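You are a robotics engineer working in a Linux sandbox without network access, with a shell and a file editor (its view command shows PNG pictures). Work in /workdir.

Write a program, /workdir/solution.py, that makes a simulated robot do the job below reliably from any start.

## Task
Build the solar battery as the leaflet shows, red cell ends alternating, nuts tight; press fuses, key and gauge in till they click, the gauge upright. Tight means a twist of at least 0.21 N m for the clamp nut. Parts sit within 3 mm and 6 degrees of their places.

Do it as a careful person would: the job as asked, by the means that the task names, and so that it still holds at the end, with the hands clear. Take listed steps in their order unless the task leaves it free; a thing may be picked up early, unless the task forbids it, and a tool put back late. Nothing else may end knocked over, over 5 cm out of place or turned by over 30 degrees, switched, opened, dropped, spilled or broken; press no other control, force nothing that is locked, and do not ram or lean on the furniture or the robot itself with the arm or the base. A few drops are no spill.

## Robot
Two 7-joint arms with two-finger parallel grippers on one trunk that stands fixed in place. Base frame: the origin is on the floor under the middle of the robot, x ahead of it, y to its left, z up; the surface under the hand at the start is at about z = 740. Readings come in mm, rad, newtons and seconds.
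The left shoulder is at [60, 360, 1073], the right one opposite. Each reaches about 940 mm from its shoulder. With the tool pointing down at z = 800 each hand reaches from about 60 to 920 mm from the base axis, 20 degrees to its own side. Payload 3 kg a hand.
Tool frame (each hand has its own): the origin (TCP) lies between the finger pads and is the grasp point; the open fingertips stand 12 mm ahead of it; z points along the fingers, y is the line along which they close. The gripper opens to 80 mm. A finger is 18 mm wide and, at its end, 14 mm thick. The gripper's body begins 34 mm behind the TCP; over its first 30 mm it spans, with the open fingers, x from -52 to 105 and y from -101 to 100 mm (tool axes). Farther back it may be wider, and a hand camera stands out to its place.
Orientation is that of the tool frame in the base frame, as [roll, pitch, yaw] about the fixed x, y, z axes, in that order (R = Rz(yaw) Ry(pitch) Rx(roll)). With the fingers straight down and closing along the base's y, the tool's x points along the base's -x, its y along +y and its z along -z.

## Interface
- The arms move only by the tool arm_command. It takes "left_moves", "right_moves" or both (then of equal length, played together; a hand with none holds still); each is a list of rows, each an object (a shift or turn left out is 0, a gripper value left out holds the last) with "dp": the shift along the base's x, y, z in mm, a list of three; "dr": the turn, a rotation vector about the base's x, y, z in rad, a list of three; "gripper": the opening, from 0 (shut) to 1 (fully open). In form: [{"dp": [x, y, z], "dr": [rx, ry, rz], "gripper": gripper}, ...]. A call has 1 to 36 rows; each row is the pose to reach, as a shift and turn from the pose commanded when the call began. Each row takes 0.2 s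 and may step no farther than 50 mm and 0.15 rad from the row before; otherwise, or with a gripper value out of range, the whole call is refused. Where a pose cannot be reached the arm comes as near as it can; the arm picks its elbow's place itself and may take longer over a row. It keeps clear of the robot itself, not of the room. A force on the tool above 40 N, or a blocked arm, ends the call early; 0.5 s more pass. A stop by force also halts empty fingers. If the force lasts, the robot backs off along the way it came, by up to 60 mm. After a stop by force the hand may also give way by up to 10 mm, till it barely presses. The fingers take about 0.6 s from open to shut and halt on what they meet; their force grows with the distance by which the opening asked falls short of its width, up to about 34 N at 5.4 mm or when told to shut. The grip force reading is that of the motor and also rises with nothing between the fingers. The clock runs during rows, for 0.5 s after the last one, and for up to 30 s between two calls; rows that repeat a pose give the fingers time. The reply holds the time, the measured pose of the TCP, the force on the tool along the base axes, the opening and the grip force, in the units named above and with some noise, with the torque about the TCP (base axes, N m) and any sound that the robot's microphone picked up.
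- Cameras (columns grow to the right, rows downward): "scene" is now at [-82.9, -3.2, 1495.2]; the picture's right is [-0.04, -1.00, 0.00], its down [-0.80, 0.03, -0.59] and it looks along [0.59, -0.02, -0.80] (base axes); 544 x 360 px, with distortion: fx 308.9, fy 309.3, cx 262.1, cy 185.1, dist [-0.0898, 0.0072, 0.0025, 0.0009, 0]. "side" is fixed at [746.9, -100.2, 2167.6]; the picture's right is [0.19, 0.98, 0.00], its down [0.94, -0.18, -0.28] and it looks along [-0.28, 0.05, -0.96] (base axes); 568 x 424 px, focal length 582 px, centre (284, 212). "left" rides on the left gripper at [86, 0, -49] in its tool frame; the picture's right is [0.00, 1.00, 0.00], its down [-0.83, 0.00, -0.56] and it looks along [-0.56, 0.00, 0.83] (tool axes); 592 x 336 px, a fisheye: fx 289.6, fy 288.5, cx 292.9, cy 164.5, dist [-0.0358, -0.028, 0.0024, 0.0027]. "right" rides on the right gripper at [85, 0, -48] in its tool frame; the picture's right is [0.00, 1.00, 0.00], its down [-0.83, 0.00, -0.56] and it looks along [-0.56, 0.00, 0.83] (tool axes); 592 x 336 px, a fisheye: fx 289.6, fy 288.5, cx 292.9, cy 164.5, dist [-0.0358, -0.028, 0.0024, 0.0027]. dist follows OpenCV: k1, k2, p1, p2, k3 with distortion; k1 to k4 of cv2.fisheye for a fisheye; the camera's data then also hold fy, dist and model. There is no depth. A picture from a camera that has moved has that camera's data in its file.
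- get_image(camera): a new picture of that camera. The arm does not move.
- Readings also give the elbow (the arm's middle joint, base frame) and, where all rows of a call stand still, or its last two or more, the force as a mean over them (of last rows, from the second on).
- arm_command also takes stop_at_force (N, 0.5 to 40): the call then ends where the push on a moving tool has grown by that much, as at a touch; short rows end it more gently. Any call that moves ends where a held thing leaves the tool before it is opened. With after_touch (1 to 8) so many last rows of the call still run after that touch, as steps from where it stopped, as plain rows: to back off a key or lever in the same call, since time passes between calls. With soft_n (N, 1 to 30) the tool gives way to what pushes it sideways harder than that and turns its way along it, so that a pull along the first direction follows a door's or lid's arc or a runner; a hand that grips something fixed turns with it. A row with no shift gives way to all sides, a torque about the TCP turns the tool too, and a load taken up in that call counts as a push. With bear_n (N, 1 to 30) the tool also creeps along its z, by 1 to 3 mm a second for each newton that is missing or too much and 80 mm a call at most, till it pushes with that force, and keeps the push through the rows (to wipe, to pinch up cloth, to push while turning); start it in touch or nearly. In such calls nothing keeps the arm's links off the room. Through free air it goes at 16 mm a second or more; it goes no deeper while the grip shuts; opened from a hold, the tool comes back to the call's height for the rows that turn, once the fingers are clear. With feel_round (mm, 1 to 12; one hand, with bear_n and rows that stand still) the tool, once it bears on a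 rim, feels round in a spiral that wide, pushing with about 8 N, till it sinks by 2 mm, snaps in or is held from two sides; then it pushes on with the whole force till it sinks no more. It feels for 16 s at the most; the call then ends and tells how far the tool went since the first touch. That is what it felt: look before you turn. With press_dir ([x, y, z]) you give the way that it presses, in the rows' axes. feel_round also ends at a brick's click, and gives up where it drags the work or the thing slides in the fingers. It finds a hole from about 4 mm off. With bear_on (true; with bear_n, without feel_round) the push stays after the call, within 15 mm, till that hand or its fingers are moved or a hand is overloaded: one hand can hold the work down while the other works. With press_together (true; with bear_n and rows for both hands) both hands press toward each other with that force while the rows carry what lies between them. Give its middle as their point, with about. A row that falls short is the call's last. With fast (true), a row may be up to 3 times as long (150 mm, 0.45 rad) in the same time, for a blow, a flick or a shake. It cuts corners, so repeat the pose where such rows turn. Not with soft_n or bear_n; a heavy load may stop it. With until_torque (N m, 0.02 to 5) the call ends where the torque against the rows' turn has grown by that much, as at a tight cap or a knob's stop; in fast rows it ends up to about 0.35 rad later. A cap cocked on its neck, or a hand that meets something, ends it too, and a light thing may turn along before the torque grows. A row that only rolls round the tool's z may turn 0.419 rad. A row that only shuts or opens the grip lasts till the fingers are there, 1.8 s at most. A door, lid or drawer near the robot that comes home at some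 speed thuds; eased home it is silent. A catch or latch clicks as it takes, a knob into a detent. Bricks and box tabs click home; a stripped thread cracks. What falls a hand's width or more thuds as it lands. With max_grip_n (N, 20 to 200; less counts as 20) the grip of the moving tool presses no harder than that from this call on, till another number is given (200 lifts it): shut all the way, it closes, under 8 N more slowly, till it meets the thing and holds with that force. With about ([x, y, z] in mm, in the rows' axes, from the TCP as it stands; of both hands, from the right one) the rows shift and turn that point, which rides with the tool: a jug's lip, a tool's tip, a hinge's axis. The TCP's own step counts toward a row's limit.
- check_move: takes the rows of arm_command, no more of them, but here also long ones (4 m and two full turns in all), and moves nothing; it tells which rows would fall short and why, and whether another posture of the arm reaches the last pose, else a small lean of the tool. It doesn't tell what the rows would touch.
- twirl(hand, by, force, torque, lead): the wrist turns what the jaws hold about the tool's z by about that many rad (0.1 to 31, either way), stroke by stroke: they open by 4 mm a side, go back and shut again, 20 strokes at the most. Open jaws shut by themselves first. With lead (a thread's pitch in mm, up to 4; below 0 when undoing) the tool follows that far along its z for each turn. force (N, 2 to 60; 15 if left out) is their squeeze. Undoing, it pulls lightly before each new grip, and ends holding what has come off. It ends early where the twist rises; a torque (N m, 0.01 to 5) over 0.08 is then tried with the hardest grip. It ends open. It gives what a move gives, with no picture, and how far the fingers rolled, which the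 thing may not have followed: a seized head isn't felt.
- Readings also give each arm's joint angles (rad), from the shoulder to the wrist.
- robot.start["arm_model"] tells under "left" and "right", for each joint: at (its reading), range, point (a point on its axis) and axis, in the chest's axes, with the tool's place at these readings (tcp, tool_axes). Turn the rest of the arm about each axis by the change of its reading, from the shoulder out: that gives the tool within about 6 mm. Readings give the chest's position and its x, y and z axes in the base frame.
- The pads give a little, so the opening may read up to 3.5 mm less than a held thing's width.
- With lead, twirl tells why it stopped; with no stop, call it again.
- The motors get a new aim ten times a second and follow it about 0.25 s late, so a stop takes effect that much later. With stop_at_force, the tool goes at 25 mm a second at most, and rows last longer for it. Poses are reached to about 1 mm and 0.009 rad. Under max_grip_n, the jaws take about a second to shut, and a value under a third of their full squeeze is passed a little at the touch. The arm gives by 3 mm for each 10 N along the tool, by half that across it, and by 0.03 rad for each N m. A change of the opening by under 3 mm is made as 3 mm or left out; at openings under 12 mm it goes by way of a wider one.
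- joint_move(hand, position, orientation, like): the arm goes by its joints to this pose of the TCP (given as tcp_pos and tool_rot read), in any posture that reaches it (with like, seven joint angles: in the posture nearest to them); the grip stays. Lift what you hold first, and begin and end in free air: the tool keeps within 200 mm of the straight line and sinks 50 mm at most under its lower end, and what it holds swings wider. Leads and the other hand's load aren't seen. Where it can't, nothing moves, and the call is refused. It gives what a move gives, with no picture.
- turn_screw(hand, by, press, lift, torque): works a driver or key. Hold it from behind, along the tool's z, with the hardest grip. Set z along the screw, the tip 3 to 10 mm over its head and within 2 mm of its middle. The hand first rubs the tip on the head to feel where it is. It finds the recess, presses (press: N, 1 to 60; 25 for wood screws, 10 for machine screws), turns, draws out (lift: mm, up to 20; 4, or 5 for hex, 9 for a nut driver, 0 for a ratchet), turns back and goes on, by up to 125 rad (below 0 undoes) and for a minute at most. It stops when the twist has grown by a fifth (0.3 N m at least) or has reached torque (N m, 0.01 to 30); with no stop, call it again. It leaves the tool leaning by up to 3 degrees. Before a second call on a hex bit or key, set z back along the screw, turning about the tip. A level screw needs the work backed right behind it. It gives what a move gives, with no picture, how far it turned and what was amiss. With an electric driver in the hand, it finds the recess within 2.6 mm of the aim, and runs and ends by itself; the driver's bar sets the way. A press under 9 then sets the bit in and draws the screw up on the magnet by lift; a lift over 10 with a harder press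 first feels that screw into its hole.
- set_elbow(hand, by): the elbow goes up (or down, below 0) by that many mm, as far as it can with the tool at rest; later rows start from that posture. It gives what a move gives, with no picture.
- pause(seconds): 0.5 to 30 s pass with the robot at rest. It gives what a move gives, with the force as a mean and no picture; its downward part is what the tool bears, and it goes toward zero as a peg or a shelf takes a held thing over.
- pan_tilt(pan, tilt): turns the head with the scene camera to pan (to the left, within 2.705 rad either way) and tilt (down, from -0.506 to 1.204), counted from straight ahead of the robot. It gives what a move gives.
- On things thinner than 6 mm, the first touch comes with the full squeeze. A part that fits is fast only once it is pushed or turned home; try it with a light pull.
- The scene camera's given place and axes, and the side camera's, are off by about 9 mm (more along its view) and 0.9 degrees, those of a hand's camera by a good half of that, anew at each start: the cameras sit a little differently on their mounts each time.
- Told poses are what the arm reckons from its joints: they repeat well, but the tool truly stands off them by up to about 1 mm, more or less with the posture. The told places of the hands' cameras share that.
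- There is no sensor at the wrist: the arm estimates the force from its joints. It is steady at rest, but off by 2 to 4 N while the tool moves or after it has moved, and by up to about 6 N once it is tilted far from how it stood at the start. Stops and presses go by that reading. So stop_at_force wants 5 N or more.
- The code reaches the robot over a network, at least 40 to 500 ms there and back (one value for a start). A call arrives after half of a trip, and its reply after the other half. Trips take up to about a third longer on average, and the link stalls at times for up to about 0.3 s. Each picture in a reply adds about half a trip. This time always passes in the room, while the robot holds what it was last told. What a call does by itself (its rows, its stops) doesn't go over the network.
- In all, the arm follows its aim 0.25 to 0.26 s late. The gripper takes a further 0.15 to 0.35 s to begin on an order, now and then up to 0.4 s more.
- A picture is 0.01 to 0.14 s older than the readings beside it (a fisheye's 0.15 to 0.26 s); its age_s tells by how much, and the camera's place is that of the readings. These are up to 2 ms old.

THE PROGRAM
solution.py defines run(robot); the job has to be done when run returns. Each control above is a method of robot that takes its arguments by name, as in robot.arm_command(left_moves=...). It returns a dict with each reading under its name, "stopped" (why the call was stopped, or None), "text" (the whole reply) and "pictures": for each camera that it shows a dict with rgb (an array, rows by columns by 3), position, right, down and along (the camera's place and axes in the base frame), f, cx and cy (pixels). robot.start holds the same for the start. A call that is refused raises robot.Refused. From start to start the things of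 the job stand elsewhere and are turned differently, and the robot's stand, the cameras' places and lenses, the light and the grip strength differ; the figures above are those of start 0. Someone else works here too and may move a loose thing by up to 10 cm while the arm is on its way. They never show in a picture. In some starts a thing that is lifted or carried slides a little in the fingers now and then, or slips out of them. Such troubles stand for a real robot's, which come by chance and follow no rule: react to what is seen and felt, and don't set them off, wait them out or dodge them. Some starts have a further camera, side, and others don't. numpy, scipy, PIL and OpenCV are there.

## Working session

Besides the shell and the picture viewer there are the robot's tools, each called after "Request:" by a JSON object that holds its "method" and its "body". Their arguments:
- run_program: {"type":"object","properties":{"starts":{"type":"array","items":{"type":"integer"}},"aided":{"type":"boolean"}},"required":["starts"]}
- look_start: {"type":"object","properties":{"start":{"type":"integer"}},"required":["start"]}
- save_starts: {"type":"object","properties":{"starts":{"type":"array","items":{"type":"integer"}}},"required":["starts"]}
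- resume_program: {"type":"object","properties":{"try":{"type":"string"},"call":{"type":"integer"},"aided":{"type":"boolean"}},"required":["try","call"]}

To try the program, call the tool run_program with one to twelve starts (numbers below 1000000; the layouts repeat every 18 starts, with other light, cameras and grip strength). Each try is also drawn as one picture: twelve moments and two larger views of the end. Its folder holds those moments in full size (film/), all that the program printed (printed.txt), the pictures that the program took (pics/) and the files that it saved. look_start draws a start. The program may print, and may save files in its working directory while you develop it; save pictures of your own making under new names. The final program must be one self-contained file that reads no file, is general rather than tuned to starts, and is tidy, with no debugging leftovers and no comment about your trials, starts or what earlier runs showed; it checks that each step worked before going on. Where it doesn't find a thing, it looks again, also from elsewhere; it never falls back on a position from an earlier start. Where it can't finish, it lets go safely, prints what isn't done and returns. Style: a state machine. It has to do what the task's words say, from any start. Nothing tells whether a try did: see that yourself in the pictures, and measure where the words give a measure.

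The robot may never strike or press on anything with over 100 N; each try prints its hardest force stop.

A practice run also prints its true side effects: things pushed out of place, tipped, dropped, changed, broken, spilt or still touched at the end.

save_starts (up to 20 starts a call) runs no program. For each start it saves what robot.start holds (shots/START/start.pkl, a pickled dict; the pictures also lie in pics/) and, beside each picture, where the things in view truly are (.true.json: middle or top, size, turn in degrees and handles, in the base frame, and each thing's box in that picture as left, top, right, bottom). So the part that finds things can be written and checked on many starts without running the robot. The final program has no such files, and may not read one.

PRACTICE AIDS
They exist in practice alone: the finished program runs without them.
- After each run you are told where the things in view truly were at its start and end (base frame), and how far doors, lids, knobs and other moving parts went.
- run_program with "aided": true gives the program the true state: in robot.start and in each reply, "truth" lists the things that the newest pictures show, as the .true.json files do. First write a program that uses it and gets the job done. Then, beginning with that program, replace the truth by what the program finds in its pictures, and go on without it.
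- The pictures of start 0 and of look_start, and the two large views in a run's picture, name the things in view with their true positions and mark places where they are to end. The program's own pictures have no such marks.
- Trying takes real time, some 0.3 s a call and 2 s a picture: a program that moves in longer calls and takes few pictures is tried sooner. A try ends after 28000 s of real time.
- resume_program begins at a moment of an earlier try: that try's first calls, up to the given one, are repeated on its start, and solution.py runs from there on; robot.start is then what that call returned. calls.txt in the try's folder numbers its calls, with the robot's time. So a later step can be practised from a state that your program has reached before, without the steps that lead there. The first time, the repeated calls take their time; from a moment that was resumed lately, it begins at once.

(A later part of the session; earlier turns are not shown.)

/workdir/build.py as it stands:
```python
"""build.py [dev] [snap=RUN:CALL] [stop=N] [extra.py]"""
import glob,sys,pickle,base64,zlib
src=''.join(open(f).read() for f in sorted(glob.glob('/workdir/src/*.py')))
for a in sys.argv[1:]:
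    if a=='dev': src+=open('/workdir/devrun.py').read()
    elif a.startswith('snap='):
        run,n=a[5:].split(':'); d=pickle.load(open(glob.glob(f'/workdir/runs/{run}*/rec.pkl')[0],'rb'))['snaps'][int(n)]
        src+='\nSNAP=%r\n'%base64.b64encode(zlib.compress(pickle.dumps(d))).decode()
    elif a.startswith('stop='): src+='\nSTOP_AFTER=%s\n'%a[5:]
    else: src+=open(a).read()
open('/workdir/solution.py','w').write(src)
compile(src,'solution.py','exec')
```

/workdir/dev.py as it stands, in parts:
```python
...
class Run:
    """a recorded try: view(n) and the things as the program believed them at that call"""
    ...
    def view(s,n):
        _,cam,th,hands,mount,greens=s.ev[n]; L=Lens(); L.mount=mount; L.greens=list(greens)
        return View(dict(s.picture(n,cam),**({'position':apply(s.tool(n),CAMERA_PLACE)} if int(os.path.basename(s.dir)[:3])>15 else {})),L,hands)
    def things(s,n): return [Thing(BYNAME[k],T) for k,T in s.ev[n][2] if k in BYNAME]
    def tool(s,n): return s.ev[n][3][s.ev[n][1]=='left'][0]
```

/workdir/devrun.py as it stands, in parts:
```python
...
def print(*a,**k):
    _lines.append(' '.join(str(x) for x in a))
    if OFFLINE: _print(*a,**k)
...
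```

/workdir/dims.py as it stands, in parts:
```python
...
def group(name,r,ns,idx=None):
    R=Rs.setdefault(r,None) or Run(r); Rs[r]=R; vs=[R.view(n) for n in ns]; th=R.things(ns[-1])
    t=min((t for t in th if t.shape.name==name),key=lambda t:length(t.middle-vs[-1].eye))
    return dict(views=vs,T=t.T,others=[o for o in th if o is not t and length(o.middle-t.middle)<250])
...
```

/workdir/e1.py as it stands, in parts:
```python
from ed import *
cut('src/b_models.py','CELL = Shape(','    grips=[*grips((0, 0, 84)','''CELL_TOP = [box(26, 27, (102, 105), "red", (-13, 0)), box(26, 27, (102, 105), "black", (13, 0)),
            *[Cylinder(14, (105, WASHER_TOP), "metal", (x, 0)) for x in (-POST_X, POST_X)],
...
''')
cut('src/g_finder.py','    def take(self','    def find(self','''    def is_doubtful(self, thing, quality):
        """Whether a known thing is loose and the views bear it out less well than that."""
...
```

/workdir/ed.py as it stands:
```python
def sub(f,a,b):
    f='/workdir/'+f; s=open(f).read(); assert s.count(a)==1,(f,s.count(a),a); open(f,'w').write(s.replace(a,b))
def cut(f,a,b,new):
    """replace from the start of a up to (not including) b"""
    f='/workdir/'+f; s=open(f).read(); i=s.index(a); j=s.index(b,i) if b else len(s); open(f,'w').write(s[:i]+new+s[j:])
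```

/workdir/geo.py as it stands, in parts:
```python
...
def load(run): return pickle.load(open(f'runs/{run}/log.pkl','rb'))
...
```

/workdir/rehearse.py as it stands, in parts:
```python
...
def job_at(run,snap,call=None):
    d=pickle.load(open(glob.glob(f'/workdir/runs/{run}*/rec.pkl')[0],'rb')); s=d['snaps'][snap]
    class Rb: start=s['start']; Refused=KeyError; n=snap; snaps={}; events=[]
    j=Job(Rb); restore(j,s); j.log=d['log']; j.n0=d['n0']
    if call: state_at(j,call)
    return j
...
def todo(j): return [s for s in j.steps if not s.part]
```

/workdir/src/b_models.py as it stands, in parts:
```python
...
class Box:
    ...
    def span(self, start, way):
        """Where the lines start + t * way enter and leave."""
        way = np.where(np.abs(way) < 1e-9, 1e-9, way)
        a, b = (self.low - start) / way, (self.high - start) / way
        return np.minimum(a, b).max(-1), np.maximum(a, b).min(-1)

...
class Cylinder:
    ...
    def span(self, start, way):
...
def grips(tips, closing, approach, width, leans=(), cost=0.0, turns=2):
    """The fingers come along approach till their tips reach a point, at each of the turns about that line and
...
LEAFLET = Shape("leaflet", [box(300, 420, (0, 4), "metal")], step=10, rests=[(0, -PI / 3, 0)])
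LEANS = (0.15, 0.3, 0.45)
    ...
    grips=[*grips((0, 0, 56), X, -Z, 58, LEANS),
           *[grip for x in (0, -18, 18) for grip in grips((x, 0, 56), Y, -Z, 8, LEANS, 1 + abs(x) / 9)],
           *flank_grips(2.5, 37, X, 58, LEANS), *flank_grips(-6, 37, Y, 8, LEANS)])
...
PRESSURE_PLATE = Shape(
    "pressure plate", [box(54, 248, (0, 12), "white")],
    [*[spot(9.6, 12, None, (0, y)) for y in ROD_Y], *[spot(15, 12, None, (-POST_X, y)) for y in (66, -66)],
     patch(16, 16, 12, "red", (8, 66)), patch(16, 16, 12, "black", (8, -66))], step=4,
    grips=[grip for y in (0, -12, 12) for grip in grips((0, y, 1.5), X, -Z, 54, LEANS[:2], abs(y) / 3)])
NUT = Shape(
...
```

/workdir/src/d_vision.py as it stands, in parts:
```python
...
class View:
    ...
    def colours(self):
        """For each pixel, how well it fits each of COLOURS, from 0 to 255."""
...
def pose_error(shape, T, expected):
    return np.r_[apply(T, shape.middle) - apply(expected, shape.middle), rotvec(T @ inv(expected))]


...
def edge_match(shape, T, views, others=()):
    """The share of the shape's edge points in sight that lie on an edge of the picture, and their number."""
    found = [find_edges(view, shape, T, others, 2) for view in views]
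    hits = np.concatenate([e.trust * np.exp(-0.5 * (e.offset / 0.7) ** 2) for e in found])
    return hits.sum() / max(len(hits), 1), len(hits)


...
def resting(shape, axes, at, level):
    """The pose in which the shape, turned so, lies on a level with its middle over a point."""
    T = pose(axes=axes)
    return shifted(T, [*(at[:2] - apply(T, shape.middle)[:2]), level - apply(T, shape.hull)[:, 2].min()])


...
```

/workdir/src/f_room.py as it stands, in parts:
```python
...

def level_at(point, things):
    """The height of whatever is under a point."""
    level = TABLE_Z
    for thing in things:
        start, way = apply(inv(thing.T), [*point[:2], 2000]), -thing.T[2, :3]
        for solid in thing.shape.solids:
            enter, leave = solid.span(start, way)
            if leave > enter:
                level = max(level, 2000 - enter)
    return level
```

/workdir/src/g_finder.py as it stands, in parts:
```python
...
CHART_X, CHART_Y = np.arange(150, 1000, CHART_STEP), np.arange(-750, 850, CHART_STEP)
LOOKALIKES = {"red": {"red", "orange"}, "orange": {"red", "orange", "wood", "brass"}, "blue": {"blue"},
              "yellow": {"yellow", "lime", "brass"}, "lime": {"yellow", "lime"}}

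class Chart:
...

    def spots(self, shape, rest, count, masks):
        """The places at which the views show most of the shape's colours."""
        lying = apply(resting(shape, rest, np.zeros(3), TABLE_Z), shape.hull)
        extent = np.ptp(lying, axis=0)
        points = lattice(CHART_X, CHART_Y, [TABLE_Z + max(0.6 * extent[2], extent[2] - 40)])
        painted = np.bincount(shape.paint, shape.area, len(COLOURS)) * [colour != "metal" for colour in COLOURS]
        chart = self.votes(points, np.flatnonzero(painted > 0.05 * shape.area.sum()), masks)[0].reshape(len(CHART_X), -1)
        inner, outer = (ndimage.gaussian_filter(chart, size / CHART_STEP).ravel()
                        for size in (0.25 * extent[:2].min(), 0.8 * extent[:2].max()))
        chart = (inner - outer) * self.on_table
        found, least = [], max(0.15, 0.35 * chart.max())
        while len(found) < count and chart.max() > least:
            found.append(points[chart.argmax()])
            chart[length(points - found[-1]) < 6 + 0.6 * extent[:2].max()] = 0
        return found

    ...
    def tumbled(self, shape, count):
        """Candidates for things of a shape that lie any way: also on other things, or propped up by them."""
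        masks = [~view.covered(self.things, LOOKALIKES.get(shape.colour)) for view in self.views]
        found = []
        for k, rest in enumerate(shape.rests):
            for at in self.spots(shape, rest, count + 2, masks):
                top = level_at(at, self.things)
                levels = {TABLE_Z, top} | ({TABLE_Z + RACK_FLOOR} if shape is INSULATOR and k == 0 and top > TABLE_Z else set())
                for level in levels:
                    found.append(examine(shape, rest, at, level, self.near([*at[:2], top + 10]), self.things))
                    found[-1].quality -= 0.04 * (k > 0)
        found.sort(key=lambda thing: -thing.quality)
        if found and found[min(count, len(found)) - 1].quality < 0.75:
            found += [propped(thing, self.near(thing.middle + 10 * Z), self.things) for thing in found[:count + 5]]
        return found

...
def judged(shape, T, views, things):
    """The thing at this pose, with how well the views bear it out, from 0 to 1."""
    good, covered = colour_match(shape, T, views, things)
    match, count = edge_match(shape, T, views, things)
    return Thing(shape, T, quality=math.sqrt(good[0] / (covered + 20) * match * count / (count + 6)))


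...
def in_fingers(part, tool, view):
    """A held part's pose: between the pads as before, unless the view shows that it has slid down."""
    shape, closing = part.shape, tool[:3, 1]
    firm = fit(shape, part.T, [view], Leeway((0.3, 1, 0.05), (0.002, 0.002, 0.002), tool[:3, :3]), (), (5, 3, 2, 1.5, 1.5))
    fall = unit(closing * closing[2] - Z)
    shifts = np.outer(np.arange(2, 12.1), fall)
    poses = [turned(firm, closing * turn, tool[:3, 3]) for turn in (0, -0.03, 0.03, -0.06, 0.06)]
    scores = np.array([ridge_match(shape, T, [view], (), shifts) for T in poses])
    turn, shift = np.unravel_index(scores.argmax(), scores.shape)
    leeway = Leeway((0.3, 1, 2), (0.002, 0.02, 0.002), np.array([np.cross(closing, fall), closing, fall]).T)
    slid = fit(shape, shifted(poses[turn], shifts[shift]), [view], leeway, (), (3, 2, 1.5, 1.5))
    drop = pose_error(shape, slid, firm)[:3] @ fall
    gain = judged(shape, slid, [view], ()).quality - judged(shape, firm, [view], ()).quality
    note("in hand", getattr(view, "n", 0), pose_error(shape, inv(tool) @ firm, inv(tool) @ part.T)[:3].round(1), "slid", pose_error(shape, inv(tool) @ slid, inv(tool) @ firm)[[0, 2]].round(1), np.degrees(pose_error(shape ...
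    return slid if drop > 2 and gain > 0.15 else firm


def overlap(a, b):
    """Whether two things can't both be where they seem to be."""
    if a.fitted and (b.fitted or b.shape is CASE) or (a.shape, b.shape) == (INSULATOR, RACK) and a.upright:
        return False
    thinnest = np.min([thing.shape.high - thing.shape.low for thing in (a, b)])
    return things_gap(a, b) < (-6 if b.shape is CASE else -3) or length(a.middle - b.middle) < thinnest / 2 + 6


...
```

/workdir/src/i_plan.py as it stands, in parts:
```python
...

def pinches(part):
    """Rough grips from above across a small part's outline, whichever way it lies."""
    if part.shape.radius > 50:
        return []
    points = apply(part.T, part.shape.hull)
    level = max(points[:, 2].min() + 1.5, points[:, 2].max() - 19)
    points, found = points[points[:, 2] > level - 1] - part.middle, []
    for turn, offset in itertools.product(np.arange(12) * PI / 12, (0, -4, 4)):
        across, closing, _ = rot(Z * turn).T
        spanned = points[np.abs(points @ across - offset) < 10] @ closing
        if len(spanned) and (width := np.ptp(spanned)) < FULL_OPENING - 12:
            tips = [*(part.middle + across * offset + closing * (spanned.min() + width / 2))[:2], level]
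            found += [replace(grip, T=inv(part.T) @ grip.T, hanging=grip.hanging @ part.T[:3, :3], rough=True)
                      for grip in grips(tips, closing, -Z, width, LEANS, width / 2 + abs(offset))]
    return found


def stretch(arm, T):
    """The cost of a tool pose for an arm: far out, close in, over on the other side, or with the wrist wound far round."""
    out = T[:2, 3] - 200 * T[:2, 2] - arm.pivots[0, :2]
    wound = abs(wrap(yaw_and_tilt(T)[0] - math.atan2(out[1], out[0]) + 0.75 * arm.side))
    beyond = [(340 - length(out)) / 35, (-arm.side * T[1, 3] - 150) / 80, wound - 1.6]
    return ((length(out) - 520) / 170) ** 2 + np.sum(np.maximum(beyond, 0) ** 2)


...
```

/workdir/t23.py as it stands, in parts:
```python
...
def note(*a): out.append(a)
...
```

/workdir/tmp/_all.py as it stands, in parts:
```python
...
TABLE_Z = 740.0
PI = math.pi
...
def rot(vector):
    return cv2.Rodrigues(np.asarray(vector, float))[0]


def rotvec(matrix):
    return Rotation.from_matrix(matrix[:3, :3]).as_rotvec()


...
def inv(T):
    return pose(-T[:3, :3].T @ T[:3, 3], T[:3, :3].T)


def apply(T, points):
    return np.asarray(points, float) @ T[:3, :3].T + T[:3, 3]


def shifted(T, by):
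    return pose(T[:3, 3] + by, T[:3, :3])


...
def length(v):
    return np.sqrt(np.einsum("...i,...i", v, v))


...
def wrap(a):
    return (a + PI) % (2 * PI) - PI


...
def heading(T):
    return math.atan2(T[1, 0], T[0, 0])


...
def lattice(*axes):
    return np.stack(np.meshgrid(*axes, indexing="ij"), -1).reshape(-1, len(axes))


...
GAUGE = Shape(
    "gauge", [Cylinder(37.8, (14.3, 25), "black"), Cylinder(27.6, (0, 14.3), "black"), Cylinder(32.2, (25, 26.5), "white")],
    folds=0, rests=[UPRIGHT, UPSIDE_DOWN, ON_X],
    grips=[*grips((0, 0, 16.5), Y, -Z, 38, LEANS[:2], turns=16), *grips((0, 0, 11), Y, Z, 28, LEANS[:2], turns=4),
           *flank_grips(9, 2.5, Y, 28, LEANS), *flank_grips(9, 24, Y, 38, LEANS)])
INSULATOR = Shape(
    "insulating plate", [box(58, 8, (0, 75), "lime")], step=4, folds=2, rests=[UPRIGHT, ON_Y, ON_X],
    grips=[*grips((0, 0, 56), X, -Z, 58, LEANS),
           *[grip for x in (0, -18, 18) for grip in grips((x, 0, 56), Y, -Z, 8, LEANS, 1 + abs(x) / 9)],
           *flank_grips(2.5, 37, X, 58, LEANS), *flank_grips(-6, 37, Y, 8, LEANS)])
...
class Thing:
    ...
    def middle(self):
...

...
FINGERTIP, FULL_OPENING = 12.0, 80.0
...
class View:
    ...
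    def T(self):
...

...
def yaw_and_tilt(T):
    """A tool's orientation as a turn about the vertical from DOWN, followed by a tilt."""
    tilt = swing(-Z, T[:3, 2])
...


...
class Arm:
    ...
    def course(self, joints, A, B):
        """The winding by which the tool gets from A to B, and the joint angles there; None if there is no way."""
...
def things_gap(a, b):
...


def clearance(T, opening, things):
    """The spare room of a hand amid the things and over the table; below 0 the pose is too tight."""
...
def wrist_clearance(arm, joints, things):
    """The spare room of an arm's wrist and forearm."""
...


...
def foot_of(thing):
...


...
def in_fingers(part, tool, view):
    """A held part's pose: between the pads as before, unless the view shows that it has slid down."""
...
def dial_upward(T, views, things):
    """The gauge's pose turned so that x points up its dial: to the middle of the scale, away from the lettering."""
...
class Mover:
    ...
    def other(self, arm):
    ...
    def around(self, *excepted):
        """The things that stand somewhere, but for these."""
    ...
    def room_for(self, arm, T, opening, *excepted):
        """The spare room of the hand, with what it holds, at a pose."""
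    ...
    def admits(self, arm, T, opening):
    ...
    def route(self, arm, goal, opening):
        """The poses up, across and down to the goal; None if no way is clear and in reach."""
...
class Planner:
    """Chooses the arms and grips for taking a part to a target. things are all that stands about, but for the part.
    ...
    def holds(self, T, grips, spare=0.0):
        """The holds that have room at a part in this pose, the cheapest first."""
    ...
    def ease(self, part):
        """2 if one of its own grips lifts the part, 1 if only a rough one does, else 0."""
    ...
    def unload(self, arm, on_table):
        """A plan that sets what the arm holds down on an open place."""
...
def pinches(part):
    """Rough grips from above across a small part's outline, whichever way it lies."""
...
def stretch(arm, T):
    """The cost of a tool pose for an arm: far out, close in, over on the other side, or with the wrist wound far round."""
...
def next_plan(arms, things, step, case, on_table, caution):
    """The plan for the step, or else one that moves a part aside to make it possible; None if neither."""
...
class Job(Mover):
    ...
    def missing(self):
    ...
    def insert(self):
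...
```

```bash
cd /workdir && cat devrun.py rehearse.py t30.py t31.py; cp -r src old/src_run018
```

```text
# ================= development only =================
import pickle as _pk, time as _tm, traceback as _tb, base64 as _b64, zlib as _zl
np.set_printoptions(precision=2,suppress=True,linewidth=170)
SNAP=None; STOP_AFTER=99; OFFLINE=False
_ALL=[FULL_RACK,CASE,BLOCK,RACK,LEAFLET,KEY,GAUGE,INSULATOR,CELL,LINK,PRESSURE_PLATE,NUT,*FUSES.values(),*TERMINALS.values()]
_print=print; _lines=[]
def print(*a,**k):
    _lines.append(' '.join(str(x) for x in a))
    if OFFLINE: _print(*a,**k)
def note(*a): print('   ',*[round(x,2) if isinstance(x,float) else x for x in a])
class Recorder:
    def __init__(s,robot,start=None,n=0):
        s._r=robot; s.start=dict(start or {},**robot.start); s.Refused=robot.Refused; s.n=s.n0=n; s.log=[('start',{},s.strip(s.start))]; s.snaps={}; s.events=[]
    def strip(s,r): return {k:({c:{a:b for a,b in p.items() if a!='rgb'} for c,p in v.items()} if k=='pictures' else v) for k,v in r.items()}
    def __getattr__(s,name):
        if name.startswith('_'): raise AttributeError(name)
        f=getattr(s._r,name)
        def call(**kw):
            s.n+=1
            r=f(**kw); s.log.append((name,kw,s.strip(r)))
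            t=' | '.join(l for l in r.get('text','').split('\n') if l and not l.startswith(('time_s','left_','right_','chest','head pan','left joints','right joints','taken')))
            for a,b in (('the force on the tool changed by as much as was asked',''),('; the commanded pose now lies on the row\'s line, as far along as the tool got',''),('; the commanded pose is now the measured one',''),('tool went since the first touch','went')): t=t.replace(a,b)
            if t and not t.endswith('hand): '): print(f'      [{s.n}] {name}:',t[:300])
            return r
        return call
    def dump(s):
        if not OFFLINE: _pk.dump(dict(log=s.log,snaps=s.snaps,n0=s.n0,events=s.events),open('rec.pkl','wb'))
def snapshot(j):
    ix=lambda t:None if t is None or t not in j.things else j.things.index(t)
    return dict(n=j.robot.n,start={k:v for k,v in j.robot.start.items() if k!='pictures'},things=[(t.shape.name,t.T.copy(),t.fitted) for t in j.things],
      steps=[(ix(s.part),s.troubles) for s in j.steps],lost=[(t.shape.name,t.T.copy()) for t in j.lost],on_table=np.packbits(j.on_table),
      arms=[dict(mount=a.lens.mount,greens=list(a.lens.greens),ready=a.ready,T=a.T,joints=a.joints,opening=a.opening) for a in j.arms])
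def restore(j,d):
    by={s.name:s for s in _ALL}
    j.things=[Thing(by[n],T,f) for n,T,f in d['things']]; j.case=j.things[0]; j.on_table=np.unpackbits(d['on_table'])[:len(CHART_X)*len(CHART_Y)]>0
    j.lost=[Thing(by[n],T) for n,T in d.get('lost',())]
    for s,(i,t) in zip(j.steps,d['steps']): s.part=None if i is None else j.things[i]; s.troubles=t
    for a,e in zip(j.arms,d['arms']):
        a.lens.mount=e['mount']; a.lens.greens=list(e['greens'])
        for k in ('ready','T','joints','opening'): setattr(a,k,e[k])
def _wrap(name):
    f=getattr(Job,name)
    def g(j):
        if name=='choose':
            j.robot.snaps[j.robot.n]=snapshot(j)
            if sum(s.part is not None for s in j.steps)>=STOP_AFTER: print('STOP at call',j.robot.n); return None
        n=j.robot.n; r=f(j)
        if name=='choose' and j.plan and r==j.approach:
            p=j.plan; gd=lambda g:f"w{g.width:.0f} p{g.T[:3,3].round(0)} z{g.T[:3,2].round(2)}"+' rough'*g.rough
            print(f'@{n} {p.part.shape.name} at {p.part.middle.round(0)} {p.holds[0].arm.name} '+' > '.join(gd(h.grip) for h in p.holds)+f' to {p.target[:3,3].round(0)} yaw {yaw_and_tilt(p.target@p.holds[-1].grip.T)[0]:.1f} cpu {_tm.process_time():.0f}')
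        return r
    g.__name__=name; setattr(Job,name,g)
_wrap('choose')
_look=Mover.look
def _dev_look(j,arm):
    v=_look(j,arm); v.n=j.robot.n
    j.robot.events.append((v.n,arm.name,[(t.shape.name,t.T.copy()) for t in j.things],[(a.T,a.opening) for a in j.arms],arm.lens.mount.copy(),list(arm.lens.greens)))
    return v
Mover.look=_dev_look
_sight=Job.sighted
def _dev_sight(j,part,leeway,*a):
    T=part.T; ok=_sight(j,part,leeway,*a)
    e=pose_error(part.shape,part.T,T)
    note('sight',j.views[-1].n,e[:3].round(1),np.degrees(e[3:]).round(1),judged(part.shape,part.T,j.views[-2:],j.around(part)).quality,'' if ok else 'NOT')
    return ok
Job.sighted=_dev_sight
_disc=Job.discover
def _dev_disc(j,views):
    old=list(j.things); _disc(j,views)
    for t in j.things:
        if t not in old: note('FOUND',t.shape.name,t.middle.round(0),'up',t.T[2,:3].round(2),t.quality)
    if j.missing(): note('MISSING',[s.name for s in j.missing()])
Job.discover=_dev_disc
def run(robot):
    d=SNAP and _pk.loads(_zl.decompress(_b64.b64decode(SNAP)))
    robot=Recorder(robot,d and d['start'],d['n'] if d else 0)
    try:
        job=Job(robot)
        if d: restore(job,d)
        job.run(job.choose if d else job.find_case)
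    except Exception: print(_tb.format_exc()[-1500:])
    finally:
        robot.dump(); print('calls',robot.n,'cpu',round(_tm.process_time()),'done',sum(s.part is not None for s in job.steps),'troubles',[(s.shape.name,s.troubles) for s in job.steps if s.troubles])
        if not OFFLINE: open('log.txt','w').write('\n'.join(_lines)+'\n'); _print('\n'.join([l for l in _lines if l[0] not in ' @'][-8:]))
"""job_at(RUN, snap_call, call): the Job as it was (things from the snapshot, arms from the log)"""
import sys,types,pickle,glob,os
os.system('cd /workdir; cp solution.py tmp/_keep.py; python3 build.py dev; cp solution.py tmp/_devsol.py; cp tmp/_keep.py solution.py')
mod=types.ModuleType('solution'); sys.modules['solution']=mod; G=mod.__dict__
exec(compile(open('/workdir/tmp/_devsol.py').read(),'/workdir/tmp/_devsol.py','exec'),G); G['OFFLINE']=True; globals().update({k:v for k,v in G.items() if not k.startswith('__')})
def job_at(run,snap,call=None):
    d=pickle.load(open(glob.glob(f'/workdir/runs/{run}*/rec.pkl')[0],'rb')); s=d['snaps'][snap]
    class Rb: start=s['start']; Refused=KeyError; n=snap; snaps={}; events=[]
    j=Job(Rb); restore(j,s); j.log=d['log']; j.n0=d['n0']
    if call: state_at(j,call)
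    return j
def state_at(j,call):
    r=[r for _,_,r in j.log[:call+1-j.n0] if 'left_tcp_pos' in r][-1]
    for a in j.arms: a.read(r)
def todo(j): return [s for s in j.steps if not s.part]
from dev import *
import dev
dev.note=lambda *a:None
rows=[]
for a in sys.argv[1:]:
    name,lo,hi=a.split(':'); R=Run(name); row=[]
    for n in sorted(R.ev):
        if int(lo)<=n<=int(hi):
            th=R.things(n); g=[t for t in th if t.shape is GAUGE]
            if not g: continue
            g=g[0]; v=R.view(n); o=[t for t in th if t is not g]
            T=fit(GAUGE,g.T,[v],Leeway((3,3,1),(0.01,0.01,0.01)),o); T=T@pose(axes=rot(Z*(heading(g.T)-heading(T))))
            u=np.linspace(20,-20,140); P=np.stack([*np.meshgrid(u,u,indexing='ij'),np.full((140,140),26.5)],-1)
            im=np.clip(v.sample(v.project(apply(T,P))),0,255).astype(np.uint8).copy()
            d=np.degrees(wrap(heading(dial_upward(T,[v],o))-heading(T)))
            cv2.line(im,(70,0),(70,12),(255,0,255),1); cv2.line(im,(70,128),(70,140),(255,0,255),1)
            cv2.putText(im,f'{n} {d:.0f} h{np.degrees(heading(T)-heading(th[0].T)):.0f}',(1,12),0,0.42,(255,255,0),1); row.append(im)
    for k in range(0,len(row),11): r=row[k:k+11]; rows.append(np.hstack(r+[0*row[0]]*(11-len(r))))
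cv2.imwrite('tmp/a.png',np.vstack(rows)[...,::-1])
# truth track of things of a kind (aided runs)
from dev import *
name,kind=sys.argv[1:3]; R=Run(name); last={}
for n,(nm,kw,r) in enumerate(R.log):
    cur=sorted((tuple(t['centre']),t['yaw']) for t in r.get('truth',[]) if kind in t['name'])
    for c,y in cur:
        if not any(length(np.subtract(c,k))<1.6 and n-v<400 for k,v in last.items()): print(n+R.n0,c,y,end=' | ')
        last[c]=n
```

```bash
cd /workdir && export OMP_NUM_THREADS=1 OPENBLAS_NUM_THREADS=1; for r in 65 64 56 63; do echo == $r; grep -n -m1 -B4 "no hand" runs/018_start$r/printed.txt | cut -c1-170; done
cat > t35.py <<'E'
# last snapshots: plan offline.  t35.py RUN[:snap]...
from rehearse import *
import time
for a in sys.argv[1:]:
    run,_,k=a.partition(':')
    d=pickle.load(open(glob.glob(f'runs/{run}*/rec.pkl')[0],'rb')); ks=sorted(d['snaps'])
    def ok(k):
        j=job_at(run,k); st=todo(j)[0]; return not j.lost and st.shape not in j.missing()
    k=int(k) if k else next(k for k in ks[::-1] if ok(k))
    j=job_at(run,k); st=todo(j)[0]
    print('==',run,k,st.shape.name)
    for p in [t for t in j.things if t.shape is st.shape and not t.fitted]:
        p.T=shifted(p.T,Z*max(0,TABLE_Z-foot_of(p)))
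        P=Planner(j.arms,[t for t in j.things if t is not p],Counter())
        print('  part',p.middle.round(0),'in case',apply(inv(j.case.T),p.middle).round(0),'up',p.T[2,:3].round(2),'foot',round(foot_of(p)-TABLE_Z),'own',len(P.holds(p.T,p.shape.grips))//2,'pinch',len(P.holds(p.T,pinches(p)))//2,'ease',P.ease(p),[(t.shape.name,round(things_gap(t,p))) for t in j.things if t is not p and things_gap(t,p)<19])
    t0=time.time(); pl=next_plan(j.arms,j.things,st,j.case,j.on_table,0)
    print('  plan',pl and (pl.part.shape.name,[(h.arm.name,round(h.grip.width),h.grip.rough,(pl.part.T@h.grip.T)[:3,2].round(2)) for h in pl.holds],pl.target[:3,3].round(0)),round(time.time()-t0,1))
E
python3 t35.py 018_start65 018_start64 018_start56 018_start63
```

```text
== 65
240-    case [0.15 0.51 1.02] 0.68 238
241-    sunk [ 0.17 -1.02 -0.  ] [ 1.  -0.8  0. ]
242-    case [-0.11  0.26  1.04] 0.77 248
243-    check [0.43 1.15 0.2 ] [ 1.3 -0.3  0.2] 0.74
244:cell: no hand can take it to its place
== 64
227-    in hand 454 [ 0.1  0.2 -0. ] slid [-0.7  1.6] 0.0 1.78 0.9 -0.22 
228-    DROP at [ 626.  123. 1018.]
229-cell: the cell has slipped out of the hand
230-    FOUND cell [747.  11. 766.] up [-1.  0. -0.] 0.74
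231:cell: no hand can take it to its place
== 56
250-    case [-0.04  1.08  0.41] 0.79 262
251-    sunk [ 0.72 -0.62  1.88] [-1.1  1.5  2. ]
252-    case [-0.21  0.99  0.32] 0.75 278
253-    check [ 0.47 -0.26  1.13] [0.8 0.4 0. ] 0.8
254:link: no hand can take it to its place
== 63
239-    case [-0.35  0.33  0.45] 0.68 496
240-    sunk [0.46 0.51 1.22] [-1.5 -2.8  0.7]
241-    case [-0.    0.24  0.69] 0.64 467
242-    check [-0.72 -0.16  2.4 ] [ 0.2 -0.2  0.5] 0.78
243:link: no hand can take it to its place
== 018_start65 560 cell
  part [441. 391. 768.] in case [-79. 241.  27.] up [-0.58  0.82  0.  ] foot 1 own 0 pinch 0 ease 0 [('rack', 2)]
  plan None 0.4
== 018_start64 444 cell
  part [666. 361. 799.] in case [ 46. 213.  59.] up [-0. -0.  1.] foot 0 own 52 pinch 0 ease 2 []
  plan ('cell', [('left', 52, False, array([ 0.29, -0.32, -0.9 ]))], array([620.,  82., 748.])) 0.5
== 018_start56 490 link
  part [ 431. -448.  749.] in case [-140. -398.    9.] up [ 0. -0.  1.] foot 0 own 28 pinch 503 ease 2 []
  part [ 519. -127.  782.] in case [-52. -76.  41.] up [-0. -0. -1.] foot 32 own 0 pinch 0 ease 0 [('case', 0), ('cell', 0), ('cell', 17), ('gauge', 3), ('insulating plate', 5)]
  plan ('link', [('right', 15, False, array([-0.15, -0.01, -0.99]))], array([556., -51., 855.])) 0.8
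== 018_start63 481 link
  part [ 716. -266.  749.] in case [ 196. -266.   10.] up [ 0. -0.  1.] foot 0 own 7 pinch 97 ease 2 []
  part [466. -78. 781.] in case [-54. -78.  41.] up [0. 0. 1.] foot 32 own 0 pinch 0 ease 0 [('case', 0), ('gauge', 0), ('key', 7), ('insulating plate', 18)]
  plan ('link', [('right', 15, False, array([ 0.43,  0.07, -0.9 ]))], array([505.,  -0., 855.])) 0.4
```

```bash
cd /workdir && tail -12 runs/018_start62/printed.txt | cut -c1-200; echo; grep -n -B12 -A8 "\[554\]" runs/018_start57/printed.txt | cut -c1-200
```

```text
    in hand 538 [-0.1 -0.  -0. ] slid [-0.3  1.6] -2.0 1.33 0.79 -0.12 
    case [ 0.39  0.16 -0.25] 0.67 358
    sunk [ 0.97 -0.62 39.79] [-1.4 -3.2 -0.9]
      [541] arm_command: the right went: [4.7, -3.0, 0.0]
    felt [ 4.97 -4.22 39.89] [-0.8  0.6  5.7]
insulating plate: it does not go in
insulating plate: there is no way to the place of the insulating plate
insulating plate: there is no way to the place of the insulating plate
insulating plate: there is no way to the place of the insulating plate
insulating plate: there is no way to the place of the insulating plate
not done: insulating plate, insulating plate, insulating plate, cell, cell, cell, cell, link, link, link, red terminal, black terminal, pressure plate, nut, nut
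calls 550 cpu 91 done 5 troubles [('insulating plate', 11)]

279-    in hand 537 [ 0.   0.4 -0. ] slid [-0.9  1.6] -3.4 1.56 0.69 -0.13 
280-    in hand 540 [ 0.1 -0.   0. ] slid [-0.9  1.5] -3.7 1.52 0.69 -0.06 
281-    case [-0.3  -0.13 -0.35] 0.73 241
282-    case [-0.3  -0.13 -0.35] 0.73 241
283-    in hand 542 [ 0.1 -0.   0. ] slid [-0.9  1.5] -3.6 1.48 0.69 -0.11 
284-    case [-0.19 -0.17 -0.21] 0.73 426
285-    sunk [-0.23  0.1   1.68] [0.3 0.7 0.8]
286-    case [-0.14 -0.3  -0.49] 0.69 353
287-    check [-0.63 -0.32  0.24] [-1.4  0.7  0. ] 0.7
288-@548 pressure plate at [357. 195. 746.] left w54 p[-0.  1. 15.] z[ 0.   -0.3  -0.96] to [571. 100. 875.] yaw 1.6 cpu 78
289-    sight 550 [ 0.2 -0.  -0.2] [-0.1  0.  -0. ] 0.96 
290-    sight 552 [ 0.1  0.1 -0.3] [-0.1 -0.1 -0. ] 0.95 
291:      [554] arm_command: stops so far: 1, the hardest at 40 N | stopped in row 9 (left hand): the force on the tool passed its limit at 40 N (the readings are from after the stop)
292-pressure plate: the left hand met something on its way to the pressure plate
293-      [555] arm_command: stops so far: 1, the hardest at 40 N
294-      [556] arm_command: stops so far: 1, the hardest at 40 N
295-      [557] arm_command: right hand out of reach, approached as far as the arm can: row 20 (row 20: the arm would meet the other arm; short by 35.0 mm and 0.035 rad) | stops so far: 1, the hardest
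296-pressure plate: the right arm was stopped: out of reach
297-      [558] arm_command: stops so far: 1, the hardest at 40 N
298-      [559] arm_command: stops so far: 1, the hardest at 40 N
299-      [561] arm_command: stops so far: 1, the hardest at 40 N
```

View /workdir/start0/pics/000_scene.png

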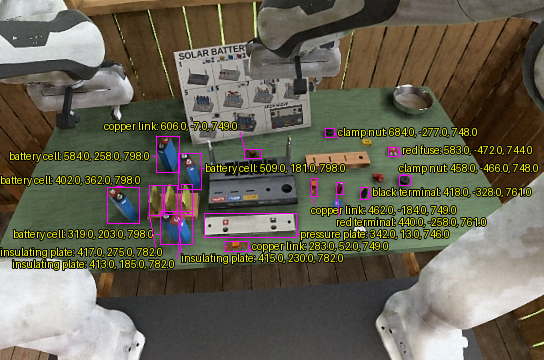

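```bash
cd /workdir && export OMP_NUM_THREADS=1 OPENBLAS_NUM_THREADS=1; grep -n "^@" runs/018_start62/printed.txt | tail -2 | cut -c1-170; cat > tmp/q.py <<'E'
import sys; sys.path.insert(0,'/workdir')
from rehearse import *
d=pickle.load(open('runs/018_start62/rec.pkl','rb')); k=max(d['snaps'])
j=job_at('018_start62',k)
for n in range(538,551):
    nm,kw,r=j.log[n]
    print(n,nm,[x for x in kw if 'moves' in x],len(kw.get('left_moves',kw.get('right_moves',[]))),r.get('right_tcp_pos'),r.get('right_tool_rot'),r.get('right_grip_width'),np.round(r.get('right_joint angles',[0]),1))
d=pickle.load(open('runs/018_start57/rec.pkl','rb'))
for n in range(549,558):
    nm,kw,r=d['log'][n]
    print(n,nm,[x for x in kw if 'moves' in x],r.get('left_tcp_pos'),r.get('left_contact_force'),r.get('left_elbow'),np.round(r.get('left_joint angles',[0]),1),r.get('right_tcp_pos'))
j=job_at('018_start57',548,554); a=j.arms[1]
print([(t.shape.name,round(clearance(a.T,a.opening,[t])),round(wrist_clearance(a,a.joints,[t]))) for t in j.things if clearance(a.T,a.opening,[t])<19 or wrist_clearance(a,a.joints,[t])<19])
E
python3 tmp/q.py
```

```text
183:@463 insulating plate at [ 358. -119.  778.] right w58 p[ 0.  1. 70.] z[ 0.   -0.3  -0.96] to [570. 194. 748.] yaw 1.6 cpu 79
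200:@514 insulating plate at [ 359. -118.  778.] right w58 p[ 0.  1. 71.] z[ 0.   -0.43 -0.9 ] to [570. 194. 748.] yaw 1.6 cpu 87
538 get_image [] 0 None None None [0]
539 arm_command ['right_moves'] 2 [570.6, 191.0, 857.9] [3.133, 0.452, -1.574] 57.5 [ 0.9  0.8 -0.2  1.6  0.8  0.6 -1.3]
540 arm_command ['right_moves'] 25 [571.0, 191.0, 857.9] [3.128, 0.452, -1.576] 57.5 [ 0.9  0.8 -0.2  1.6  0.8  0.6 -1.3]
541 arm_command ['right_moves'] 3 [575.4, 187.9, 858.0] [3.136, 0.461, -1.574] 57.5 [ 0.9  0.8 -0.1  1.6  0.8  0.6 -1.3]
542 arm_command ['right_moves'] 2 [575.0, 187.4, 858.0] [3.136, 0.457, -1.573] 57.5 [ 0.9  0.8 -0.1  1.6  0.8  0.6 -1.3]
543 arm_command ['right_moves'] 8 [574.5, 186.7, 988.7] [3.137, 0.452, -1.573] 57.5 [ 0.9  0.6 -0.2  1.6  0.6  0.8 -1.2]
544 arm_command ['right_moves'] 2 [574.7, 187.0, 990.3] [3.137, 0.452, -1.573] 57.5 [ 0.9  0.6 -0.2  1.6  0.6  0.8 -1.2]
545 arm_command ['right_moves'] 2 [574.5, 187.3, 991.6] [3.137, 0.452, -1.573] 57.5 [ 0.9  0.6 -0.2  1.6  0.6  0.8 -1.2]
546 arm_command ['right_moves'] 36 [574.1, 187.2, 858.2] [3.137, 0.452, -1.573] 57.5 [ 0.9  0.8 -0.1  1.6  0.8  0.6 -1.3]
547 arm_command ['right_moves'] 3 [574.2, 187.2, 858.1] [3.137, 0.452, -1.573] 66.5 [ 0.9  0.8 -0.1  1.6  0.8  0.6 -1.3]
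548 arm_command ['right_moves'] 5 [574.1, 186.9, 957.7] [3.134, 0.45, -1.572] 66.5 [ 0.9  0.6 -0.2  1.6  0.6  0.7 -1.2]
549 arm_command ['right_moves'] 18 [420.0, -469.7, 1079.7] [-3.14, -0.003, 3.135] 66.5 [ 0.3 -0.6 -0.5  2.6 -0.3  1.2 -0. ]
550 arm_command ['left_moves'] 6 [420.3, -469.6, 1079.7] [-3.139, -0.005, 3.136] 66.5 [ 0.3 -0.6 -0.5  2.6 -0.3  1.2 -0. ]
549 arm_command ['left_moves'] [356.8, 194.5, 865.0] [-0.6, 1.5, 1.1] [103.1, 326.0, 1395.0] [ 0.4 -0.1  0.2  2.8 -0.4  0.7 -0.6] [419.4, -459.4, 1079.4]
550 get_image [] None None None [0] None
551 arm_command ['left_moves'] [357.7, 194.2, 795.5] [2.2, -0.5, 1.8] [179.0, 300.0, 1371.0] [ 0.4  0.2  0.2  2.7 -0.6  0.5 -0.4] [419.5, -459.3, 1079.4]
552 get_image [] None None None [0] None
553 arm_command ['left_moves'] [356.9, 195.0, 787.9] [1.6, -0.7, 0.3] [186.9, 297.8, 1368.1] [ 0.4  0.2  0.1  2.7 -0.7  0.5 -0.4] [419.5, -459.3, 1079.4]
554 arm_command ['left_moves'] [357.3, 195.3, 754.6] [0.1, -0.3, -1.0] [219.9, 283.9, 1347.0] [ 0.4  0.3  0.1  2.7 -0.8  0.4 -0.3] [419.5, -459.3, 1079.4]
555 arm_command ['left_moves'] [357.1, 195.4, 934.6] [1.1, -0.7, 0.4] [36.0, 352.9, 1399.0] [ 0.4 -0.3  0.2  2.8 -0.2  0.9 -0.8] [419.5, -459.2, 1079.4]
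556 arm_command ['left_moves'] [420.3, 594.0, 1079.8] [1.3, -1.5, 1.6] [9.0, 376.9, 1395.0] [-0.2 -0.4 -0.3  2.4 -0.1  1.1 -0.5] [419.5, -459.2, 1079.4]
557 arm_command ['right_moves'] [420.4, 594.1, 1079.7] [0.1, 0.6, 1.5] [9.0, 376.9, 1395.0] [-0.2 -0.4 -0.3  2.4 -0.1  1.1 -0.5] [213.8, 189.0, 988.3]
[('case', -20, 20), ('leaflet', -20, 20), ('wooden block', -20, 20), ('pressure plate', -20, 20), ('cell', -20, 20), ('cell', -20, 20), ('cell', -20, 20), ('rack', -20, 20), ('cell', -20, 20), ('nut', -20, 20), ('yellow fuse', -20, 20), ('nut', -20, 20), ('red fuse', -20, 20), ('link', -20, 20), ('link', -20, 20), ('key', -20, 20), ('link', -20, 20), ('gauge', -20, 20), ('red terminal', -20, 20), ('insulating plate', -20, 20), ('insulating plate', -20, 20), ('insulating plate', -20, 20), ('blue fuse', -20, 20), ('black terminal', -20, 20)]
```

```bash
cd /workdir && export OMP_NUM_THREADS=1 OPENBLAS_NUM_THREADS=1; cat > tmp/q.py <<'E'
import sys; sys.path.insert(0,'/workdir')
from rehearse import *
j=job_at('018_start62',514,544); a=j.arms[0]
part=min((t for t in j.things if t.shape is INSULATOR),key=lambda t:length(t.middle-[359,-118,778]))
g=[g for g in INSULATOR.grips if g.width==58 and abs(g.T[1,2]+0.43)<0.02 and g.T[2,2]<-0.8]
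for g in g:
    if (a.T@inv(g.T))[2,2]>0.95: break
a.held,a.grip,a.in_hand=part,g,inv(g.T); part.T=a.T@a.in_hand
p=Planner(j.arms,j.around(),Counter()).unload(a,j.on_table)
goal=shifted(p.target@inv(a.in_hand),Z*70)
print(p.target[:3,3],goal[:3,3],yaw_and_tilt(goal),j.admits(a,goal,a.opening),stretch(a,goal),j.room_for(a,goal,a.opening),j.room_for(a,a.T,a.opening),a.course(*a.ready,goal),j.other(a).T[:3,3])
print(j.route(a,goal,a.opening) is not None)
E
python3 tmp/q.py
```

```text
[ 360. -120.  740.] [ 358.7 -120.   880.5] (0.0, array([ 0.  , -0.45,  0.  ])) True 1.7158986055994634 20.0 20.0 None [ 419.6  639.8 1080.7]
False
```

```bash
cd /workdir && export OMP_NUM_THREADS=1 OPENBLAS_NUM_THREADS=1; cat > t36.py <<'E'
from dev import *
import dev,re
dev.note=lambda *a:None
for d in sorted(sum((glob.glob(f'runs/{a}*') for a in sys.argv[1:]),[])):
    R=Run(os.path.basename(d)); out=[]
    held={int(m.group(1)) for l in open(d+'/printed.txt') if (m:=re.match(r'\s+in hand (\d+)',l))}
    for n in sorted(held):
        g=[t for t in R.things(n) if t.shape is GAUGE and length(t.middle-R.tool(n)[:3,3])<25 and t.upright]
        if g:
            v=R.view(n); T=in_fingers(g[0],R.tool(n),v); out.append(round(np.degrees(wrap(heading(dial_upward(T,[v],()))-heading(T)))))
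    print(d[5:],out,end='; ',flush=True)
E
python3 t36.py 016 017 018
```

```text
016_start20 []; 016_start21 [-1, 2, 1]; 016_start22 [-3, -2, -3]; 016_start23 [-6, -6, -6, 8, 1, 175, -4, 3, 1, 1, 1, 0, 0, 2, 1, -6, -6, -6, -7, -3, -4, -4, -3, -79]; 016_start26 [-2, -3, -2]; 016_start29 [-10, -10, -5]; 016_start31 [0, 0, 1]; 016_start32 [7, 6, 5]; 016_start33 [1, 3, 82]; 016_start34 [-3, -3, -3]; 016_start35 [-8, -7, -8]; 016_start36 [-2, -1, -1]; 017_start37 [-1, -1, -1]; 017_start38 [-1, -1, -1]; 017_start41 [0, 0, 1]; 017_start42 [0, 0, 0]; 017_start43 [0, -1, 0]; 017_start44 [-1, -2, -1]; 017_start45 [0, 0, 0]; 017_start46 [0, 0, 0]; 017_start48 [-1, -2, -1]; 017_start49 [0, 0, 1]; 017_start50 [0, -1, 0]; 017_start53 [0, -1, -1, -1]; 018_start54 [0, -10, -10, 0, 11, 5, 45, -1]; 018_start55 [-1, -1, -1]; 018_start56 [0, -1, 0]; 018_start57 [0, 0, 0]; 018_start58 [-1, -2, -1]; 018_start59 [0, 0, 0]; 018_start60 [0, 0, 0]; 018_start61 [0, 1, 1]; 018_start62 [0, -1, -1]; 018_start63 [0, -1, -1]; 018_start64 [0, 7, 7, 1, 6, 6, 1, 7, 7, 6]; 018_start65 [-1, 0, 0]; 
```

```bash
cd /workdir && cat > tmp/e.py <<'E'
import sys; sys.path.insert(0,'/workdir')
from ed import *
sub('src/d_vision.py','hits = np.concatenate([e.trust * np.exp(-0.5 * (e.offset / 0.7) ** 2) for e in found])','hits = np.concatenate([[], *(e.trust * np.exp(-0.5 * (e.offset / 0.7) ** 2) for e in found)])')
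# models
sub('src/b_models.py','grips((x, 0, 56), Y, -Z, 8, LEANS, 1 + abs(x) / 9)]','grips((x, 0, 56), Y, -Z, 8, LEANS, 20 + abs(x) / 2)]')
sub('src/b_models.py','grips((0, y, 1.5), X, -Z, 54','grips((0, y, 2.5), X, -Z, 54')
# levels
cut('src/f_room.py','def level_at(',None,'''def level_at(points, things):
    """The height of whatever is under each of the points."""
    level = np.full(np.shape(points)[:-1], TABLE_Z)
    for thing in things:
        start, way = apply(inv(thing.T), np.multiply(points, [1, 1, 0]) + 2000 * Z), -thing.T[2, :3]
        for solid in thing.shape.solids:
            enter, leave = solid.span(start, way)
            level = np.maximum(level, np.where(leave > enter, 2000 - enter, TABLE_Z))
    return level
''')
sub('src/g_finder.py','''              "yellow": {"yellow", "lime", "brass"}, "lime": {"yellow", "lime"}}''','''              "yellow": {"yellow", "lime", "brass"}, "lime": {"yellow", "lime"}, "black": {"black", "grey", "metal", None}}''')
sub('src/g_finder.py','''    def spots(self, shape, rest, count, masks):
        """The places at which the views show most of the shape's colours."""
        lying = apply(resting(shape, rest, np.zeros(3), TABLE_Z), shape.hull)
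        extent = np.ptp(lying, axis=0)
        points = lattice(CHART_X, CHART_Y, [TABLE_Z + max(0.6 * extent[2], extent[2] - 40)])
''','''    def spots(self, shape, rest, count, masks, levels=TABLE_Z):
        """The places at which the views show most of the shape's colours, if it lies on these levels."""
        lying = apply(resting(shape, rest, np.zeros(3), TABLE_Z), shape.hull)
        extent = np.ptp(lying, axis=0)
        points = lattice(CHART_X, CHART_Y, [max(0.6 * extent[2], extent[2] - 40)]) + np.outer(levels, Z)
''')
sub('src/g_finder.py','''        found = []
        for k, rest in enumerate(shape.rests):
            for at in self.spots(shape, rest, count + 2, masks):
                top = level_at(at, self.things)
''','''        bases = [thing for thing in self.things if thing.shape is not LEAFLET and thing.shape.radius > 1.5 * shape.radius]
        tops, found = level_at(lattice(CHART_X, CHART_Y, [0]), bases), []
        for k, rest in enumerate(shape.rests):
            for at in self.spots(shape, rest, count + 2, masks, tops):
                top = float(level_at(at, self.things))
''')
cut('src/g_finder.py','    note("in hand"','def overlap(','''    T = slid if drop > 2 and gain > 0.15 else firm
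    rolled = dial_upward(T, [view], ()) if shape is GAUGE and part.upright else T
    note("in hand", getattr(view, "n", 0), pose_error(shape, inv(tool) @ T, inv(tool) @ part.T)[:3].round(1), "roll", np.degrees(length(rotvec(rolled @ inv(T)))), judged(shape, firm, [view], ()).quality, gain, "SLID" * bool(drop > 2 and gain > 0.15))
    return rolled if 0.04 < length(rotvec(rolled @ inv(T))) < 0.45 else T


''')
sub('src/g_finder.py','unless the view shows that it has slid down."""','unless the view shows that it has slid down or rolled."""')
# pinches
cut('src/i_plan.py','def pinches(','def stretch(','''def pinches(part):
    """Rough grips from above across a part's outline, whichever way it lies: deep ones, and ones by its very top."""
    if part.shape is PRESSURE_PLATE:
        return []
    points, found = apply(part.T, part.shape.hull) - part.middle, []
    for turn, offset, depth in itertools.product(np.arange(12) * PI / 12, (0, -4, 4), (19, 12, 5)):
        across, closing, _ = rot(Z * turn).T
        band = points[np.abs(points @ across - offset) < 10]
        level = max(band[:, 2].min() + 1.5, band[:, 2].max() - depth)
        spanned = band[band[:, 2] > level - 1] @ closing
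        if (width := np.ptp(spanned)) < FULL_OPENING - 12 and (depth == 19 or level > band[:, 2].min() + 2):
            tips = part.middle + across * offset + closing * (spanned.min() + width / 2) + Z * level
            found += [replace(grip, T=inv(part.T) @ grip.T, hanging=grip.hanging @ part.T[:3, :3], rough=True)
                      for grip in grips(tips, closing, -Z, width, (0.2, 0.4, 0.6), width / 2 + abs(offset) + 19 - depth)]
    return found


''')
E
python3 tmp/e.py; export OMP_NUM_THREADS=1 OPENBLAS_NUM_THREADS=1; for r in 56 63 64; do python3 - <<E
import pickle
d=pickle.load(open('runs/018_start$r/rec.pkl','rb')); print($r,[(k,sum(s[0] is not None for s in v['steps']),len(v['lost'])) for k,v in sorted(d['snaps'].items()) if k>440][:9])
E
done
```

```text
56 [(444, 12, 0), (466, 13, 0), (482, 13, 1), (490, 13, 0), (510, 14, 1), (516, 14, 1), (523, 14, 1), (529, 14, 1), (535, 14, 1)]
63 [(458, 13, 0), (474, 13, 1), (481, 13, 0), (503, 14, 1), (511, 14, 1), (518, 14, 1), (524, 14, 1), (530, 14, 1), (537, 14, 1)]
64 [(444, 11, 0), (461, 11, 1), (469, 11, 1), (477, 11, 1), (484, 11, 1), (491, 11, 1), (497, 11, 1), (503, 11, 1), (510, 11, 1)]
```

```bash
cd /workdir && export OMP_NUM_THREADS=1 OPENBLAS_NUM_THREADS=1; sed -i 's/    j=job_at(run,k); st=todo(j)\[0\]$/    j=job_at(run,k); st=todo(j)[0]; j.things+=j.lost/' t35.py; python3 t35.py 018_start65 018_start64:477 018_start56:516 018_start63:511 018_start61
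```

```text
== 018_start65 560 cell
  part [441. 391. 768.] in case [-79. 241.  27.] up [-0.58  0.82  0.  ] foot 1 own 0 pinch 980 ease 1 [('rack', 2)]
  plan None 6.0
== 018_start64 477 cell
  part [747.  10. 766.] in case [ 127. -138.   26.] up [-1.    0.01 -0.  ] foot 0 own 0 pinch 313 ease 1 []
  plan ('cell', [('right', 33, True, array([ 0.1 , -0.17, -0.98]))], array([ 548., -123.,  766.])) 2.9
== 018_start56 516 link
  part [ 519. -128.  782.] in case [-52. -77.  41.] up [-0.02  0.   -1.  ] foot 32 own 0 pinch 44 ease 1 [('case', 0), ('cell', 1), ('cell', 18), ('gauge', 3), ('insulating plate', 6)]
  plan ('link', [('left', 17, True, array([ 0.28,  0.28, -0.92]))], array([480., 200., 759.])) 5.7
== 018_start63 511 link
  part [466. -79. 780.] in case [-54. -79.  40.] up [0.02 0.   1.  ] foot 31 own 0 pinch 30 ease 1 [('case', -1), ('gauge', 0), ('key', 7), ('insulating plate', 19)]
  plan ('link', [('right', 18, True, array([ 0.56,  0.  , -0.83]))], array([ 440., -240.,  740.])) 4.4
== 018_start61 267 insulating plate
  part [394. 285. 782.] in case [-126.  286.   43.] up [0. 0. 1.] foot 5 own 52 pinch 1188 ease 2 [('rack', -9)]
  part [398. 241. 782.] in case [-122.  241.   43.] up [0. 0. 1.] foot 5 own 27 pinch 955 ease 2 [('rack', -9)]
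  part [402. 196. 782.] in case [-118.  196.   43.] up [0. 0. 1.] foot 5 own 18 pinch 927 ease 2 [('rack', -9)]
  plan ('insulating plate', [('right', 58, False, array([-0.01,  0.15, -0.99]))], array([520.,  44., 748.])) 1.0
```

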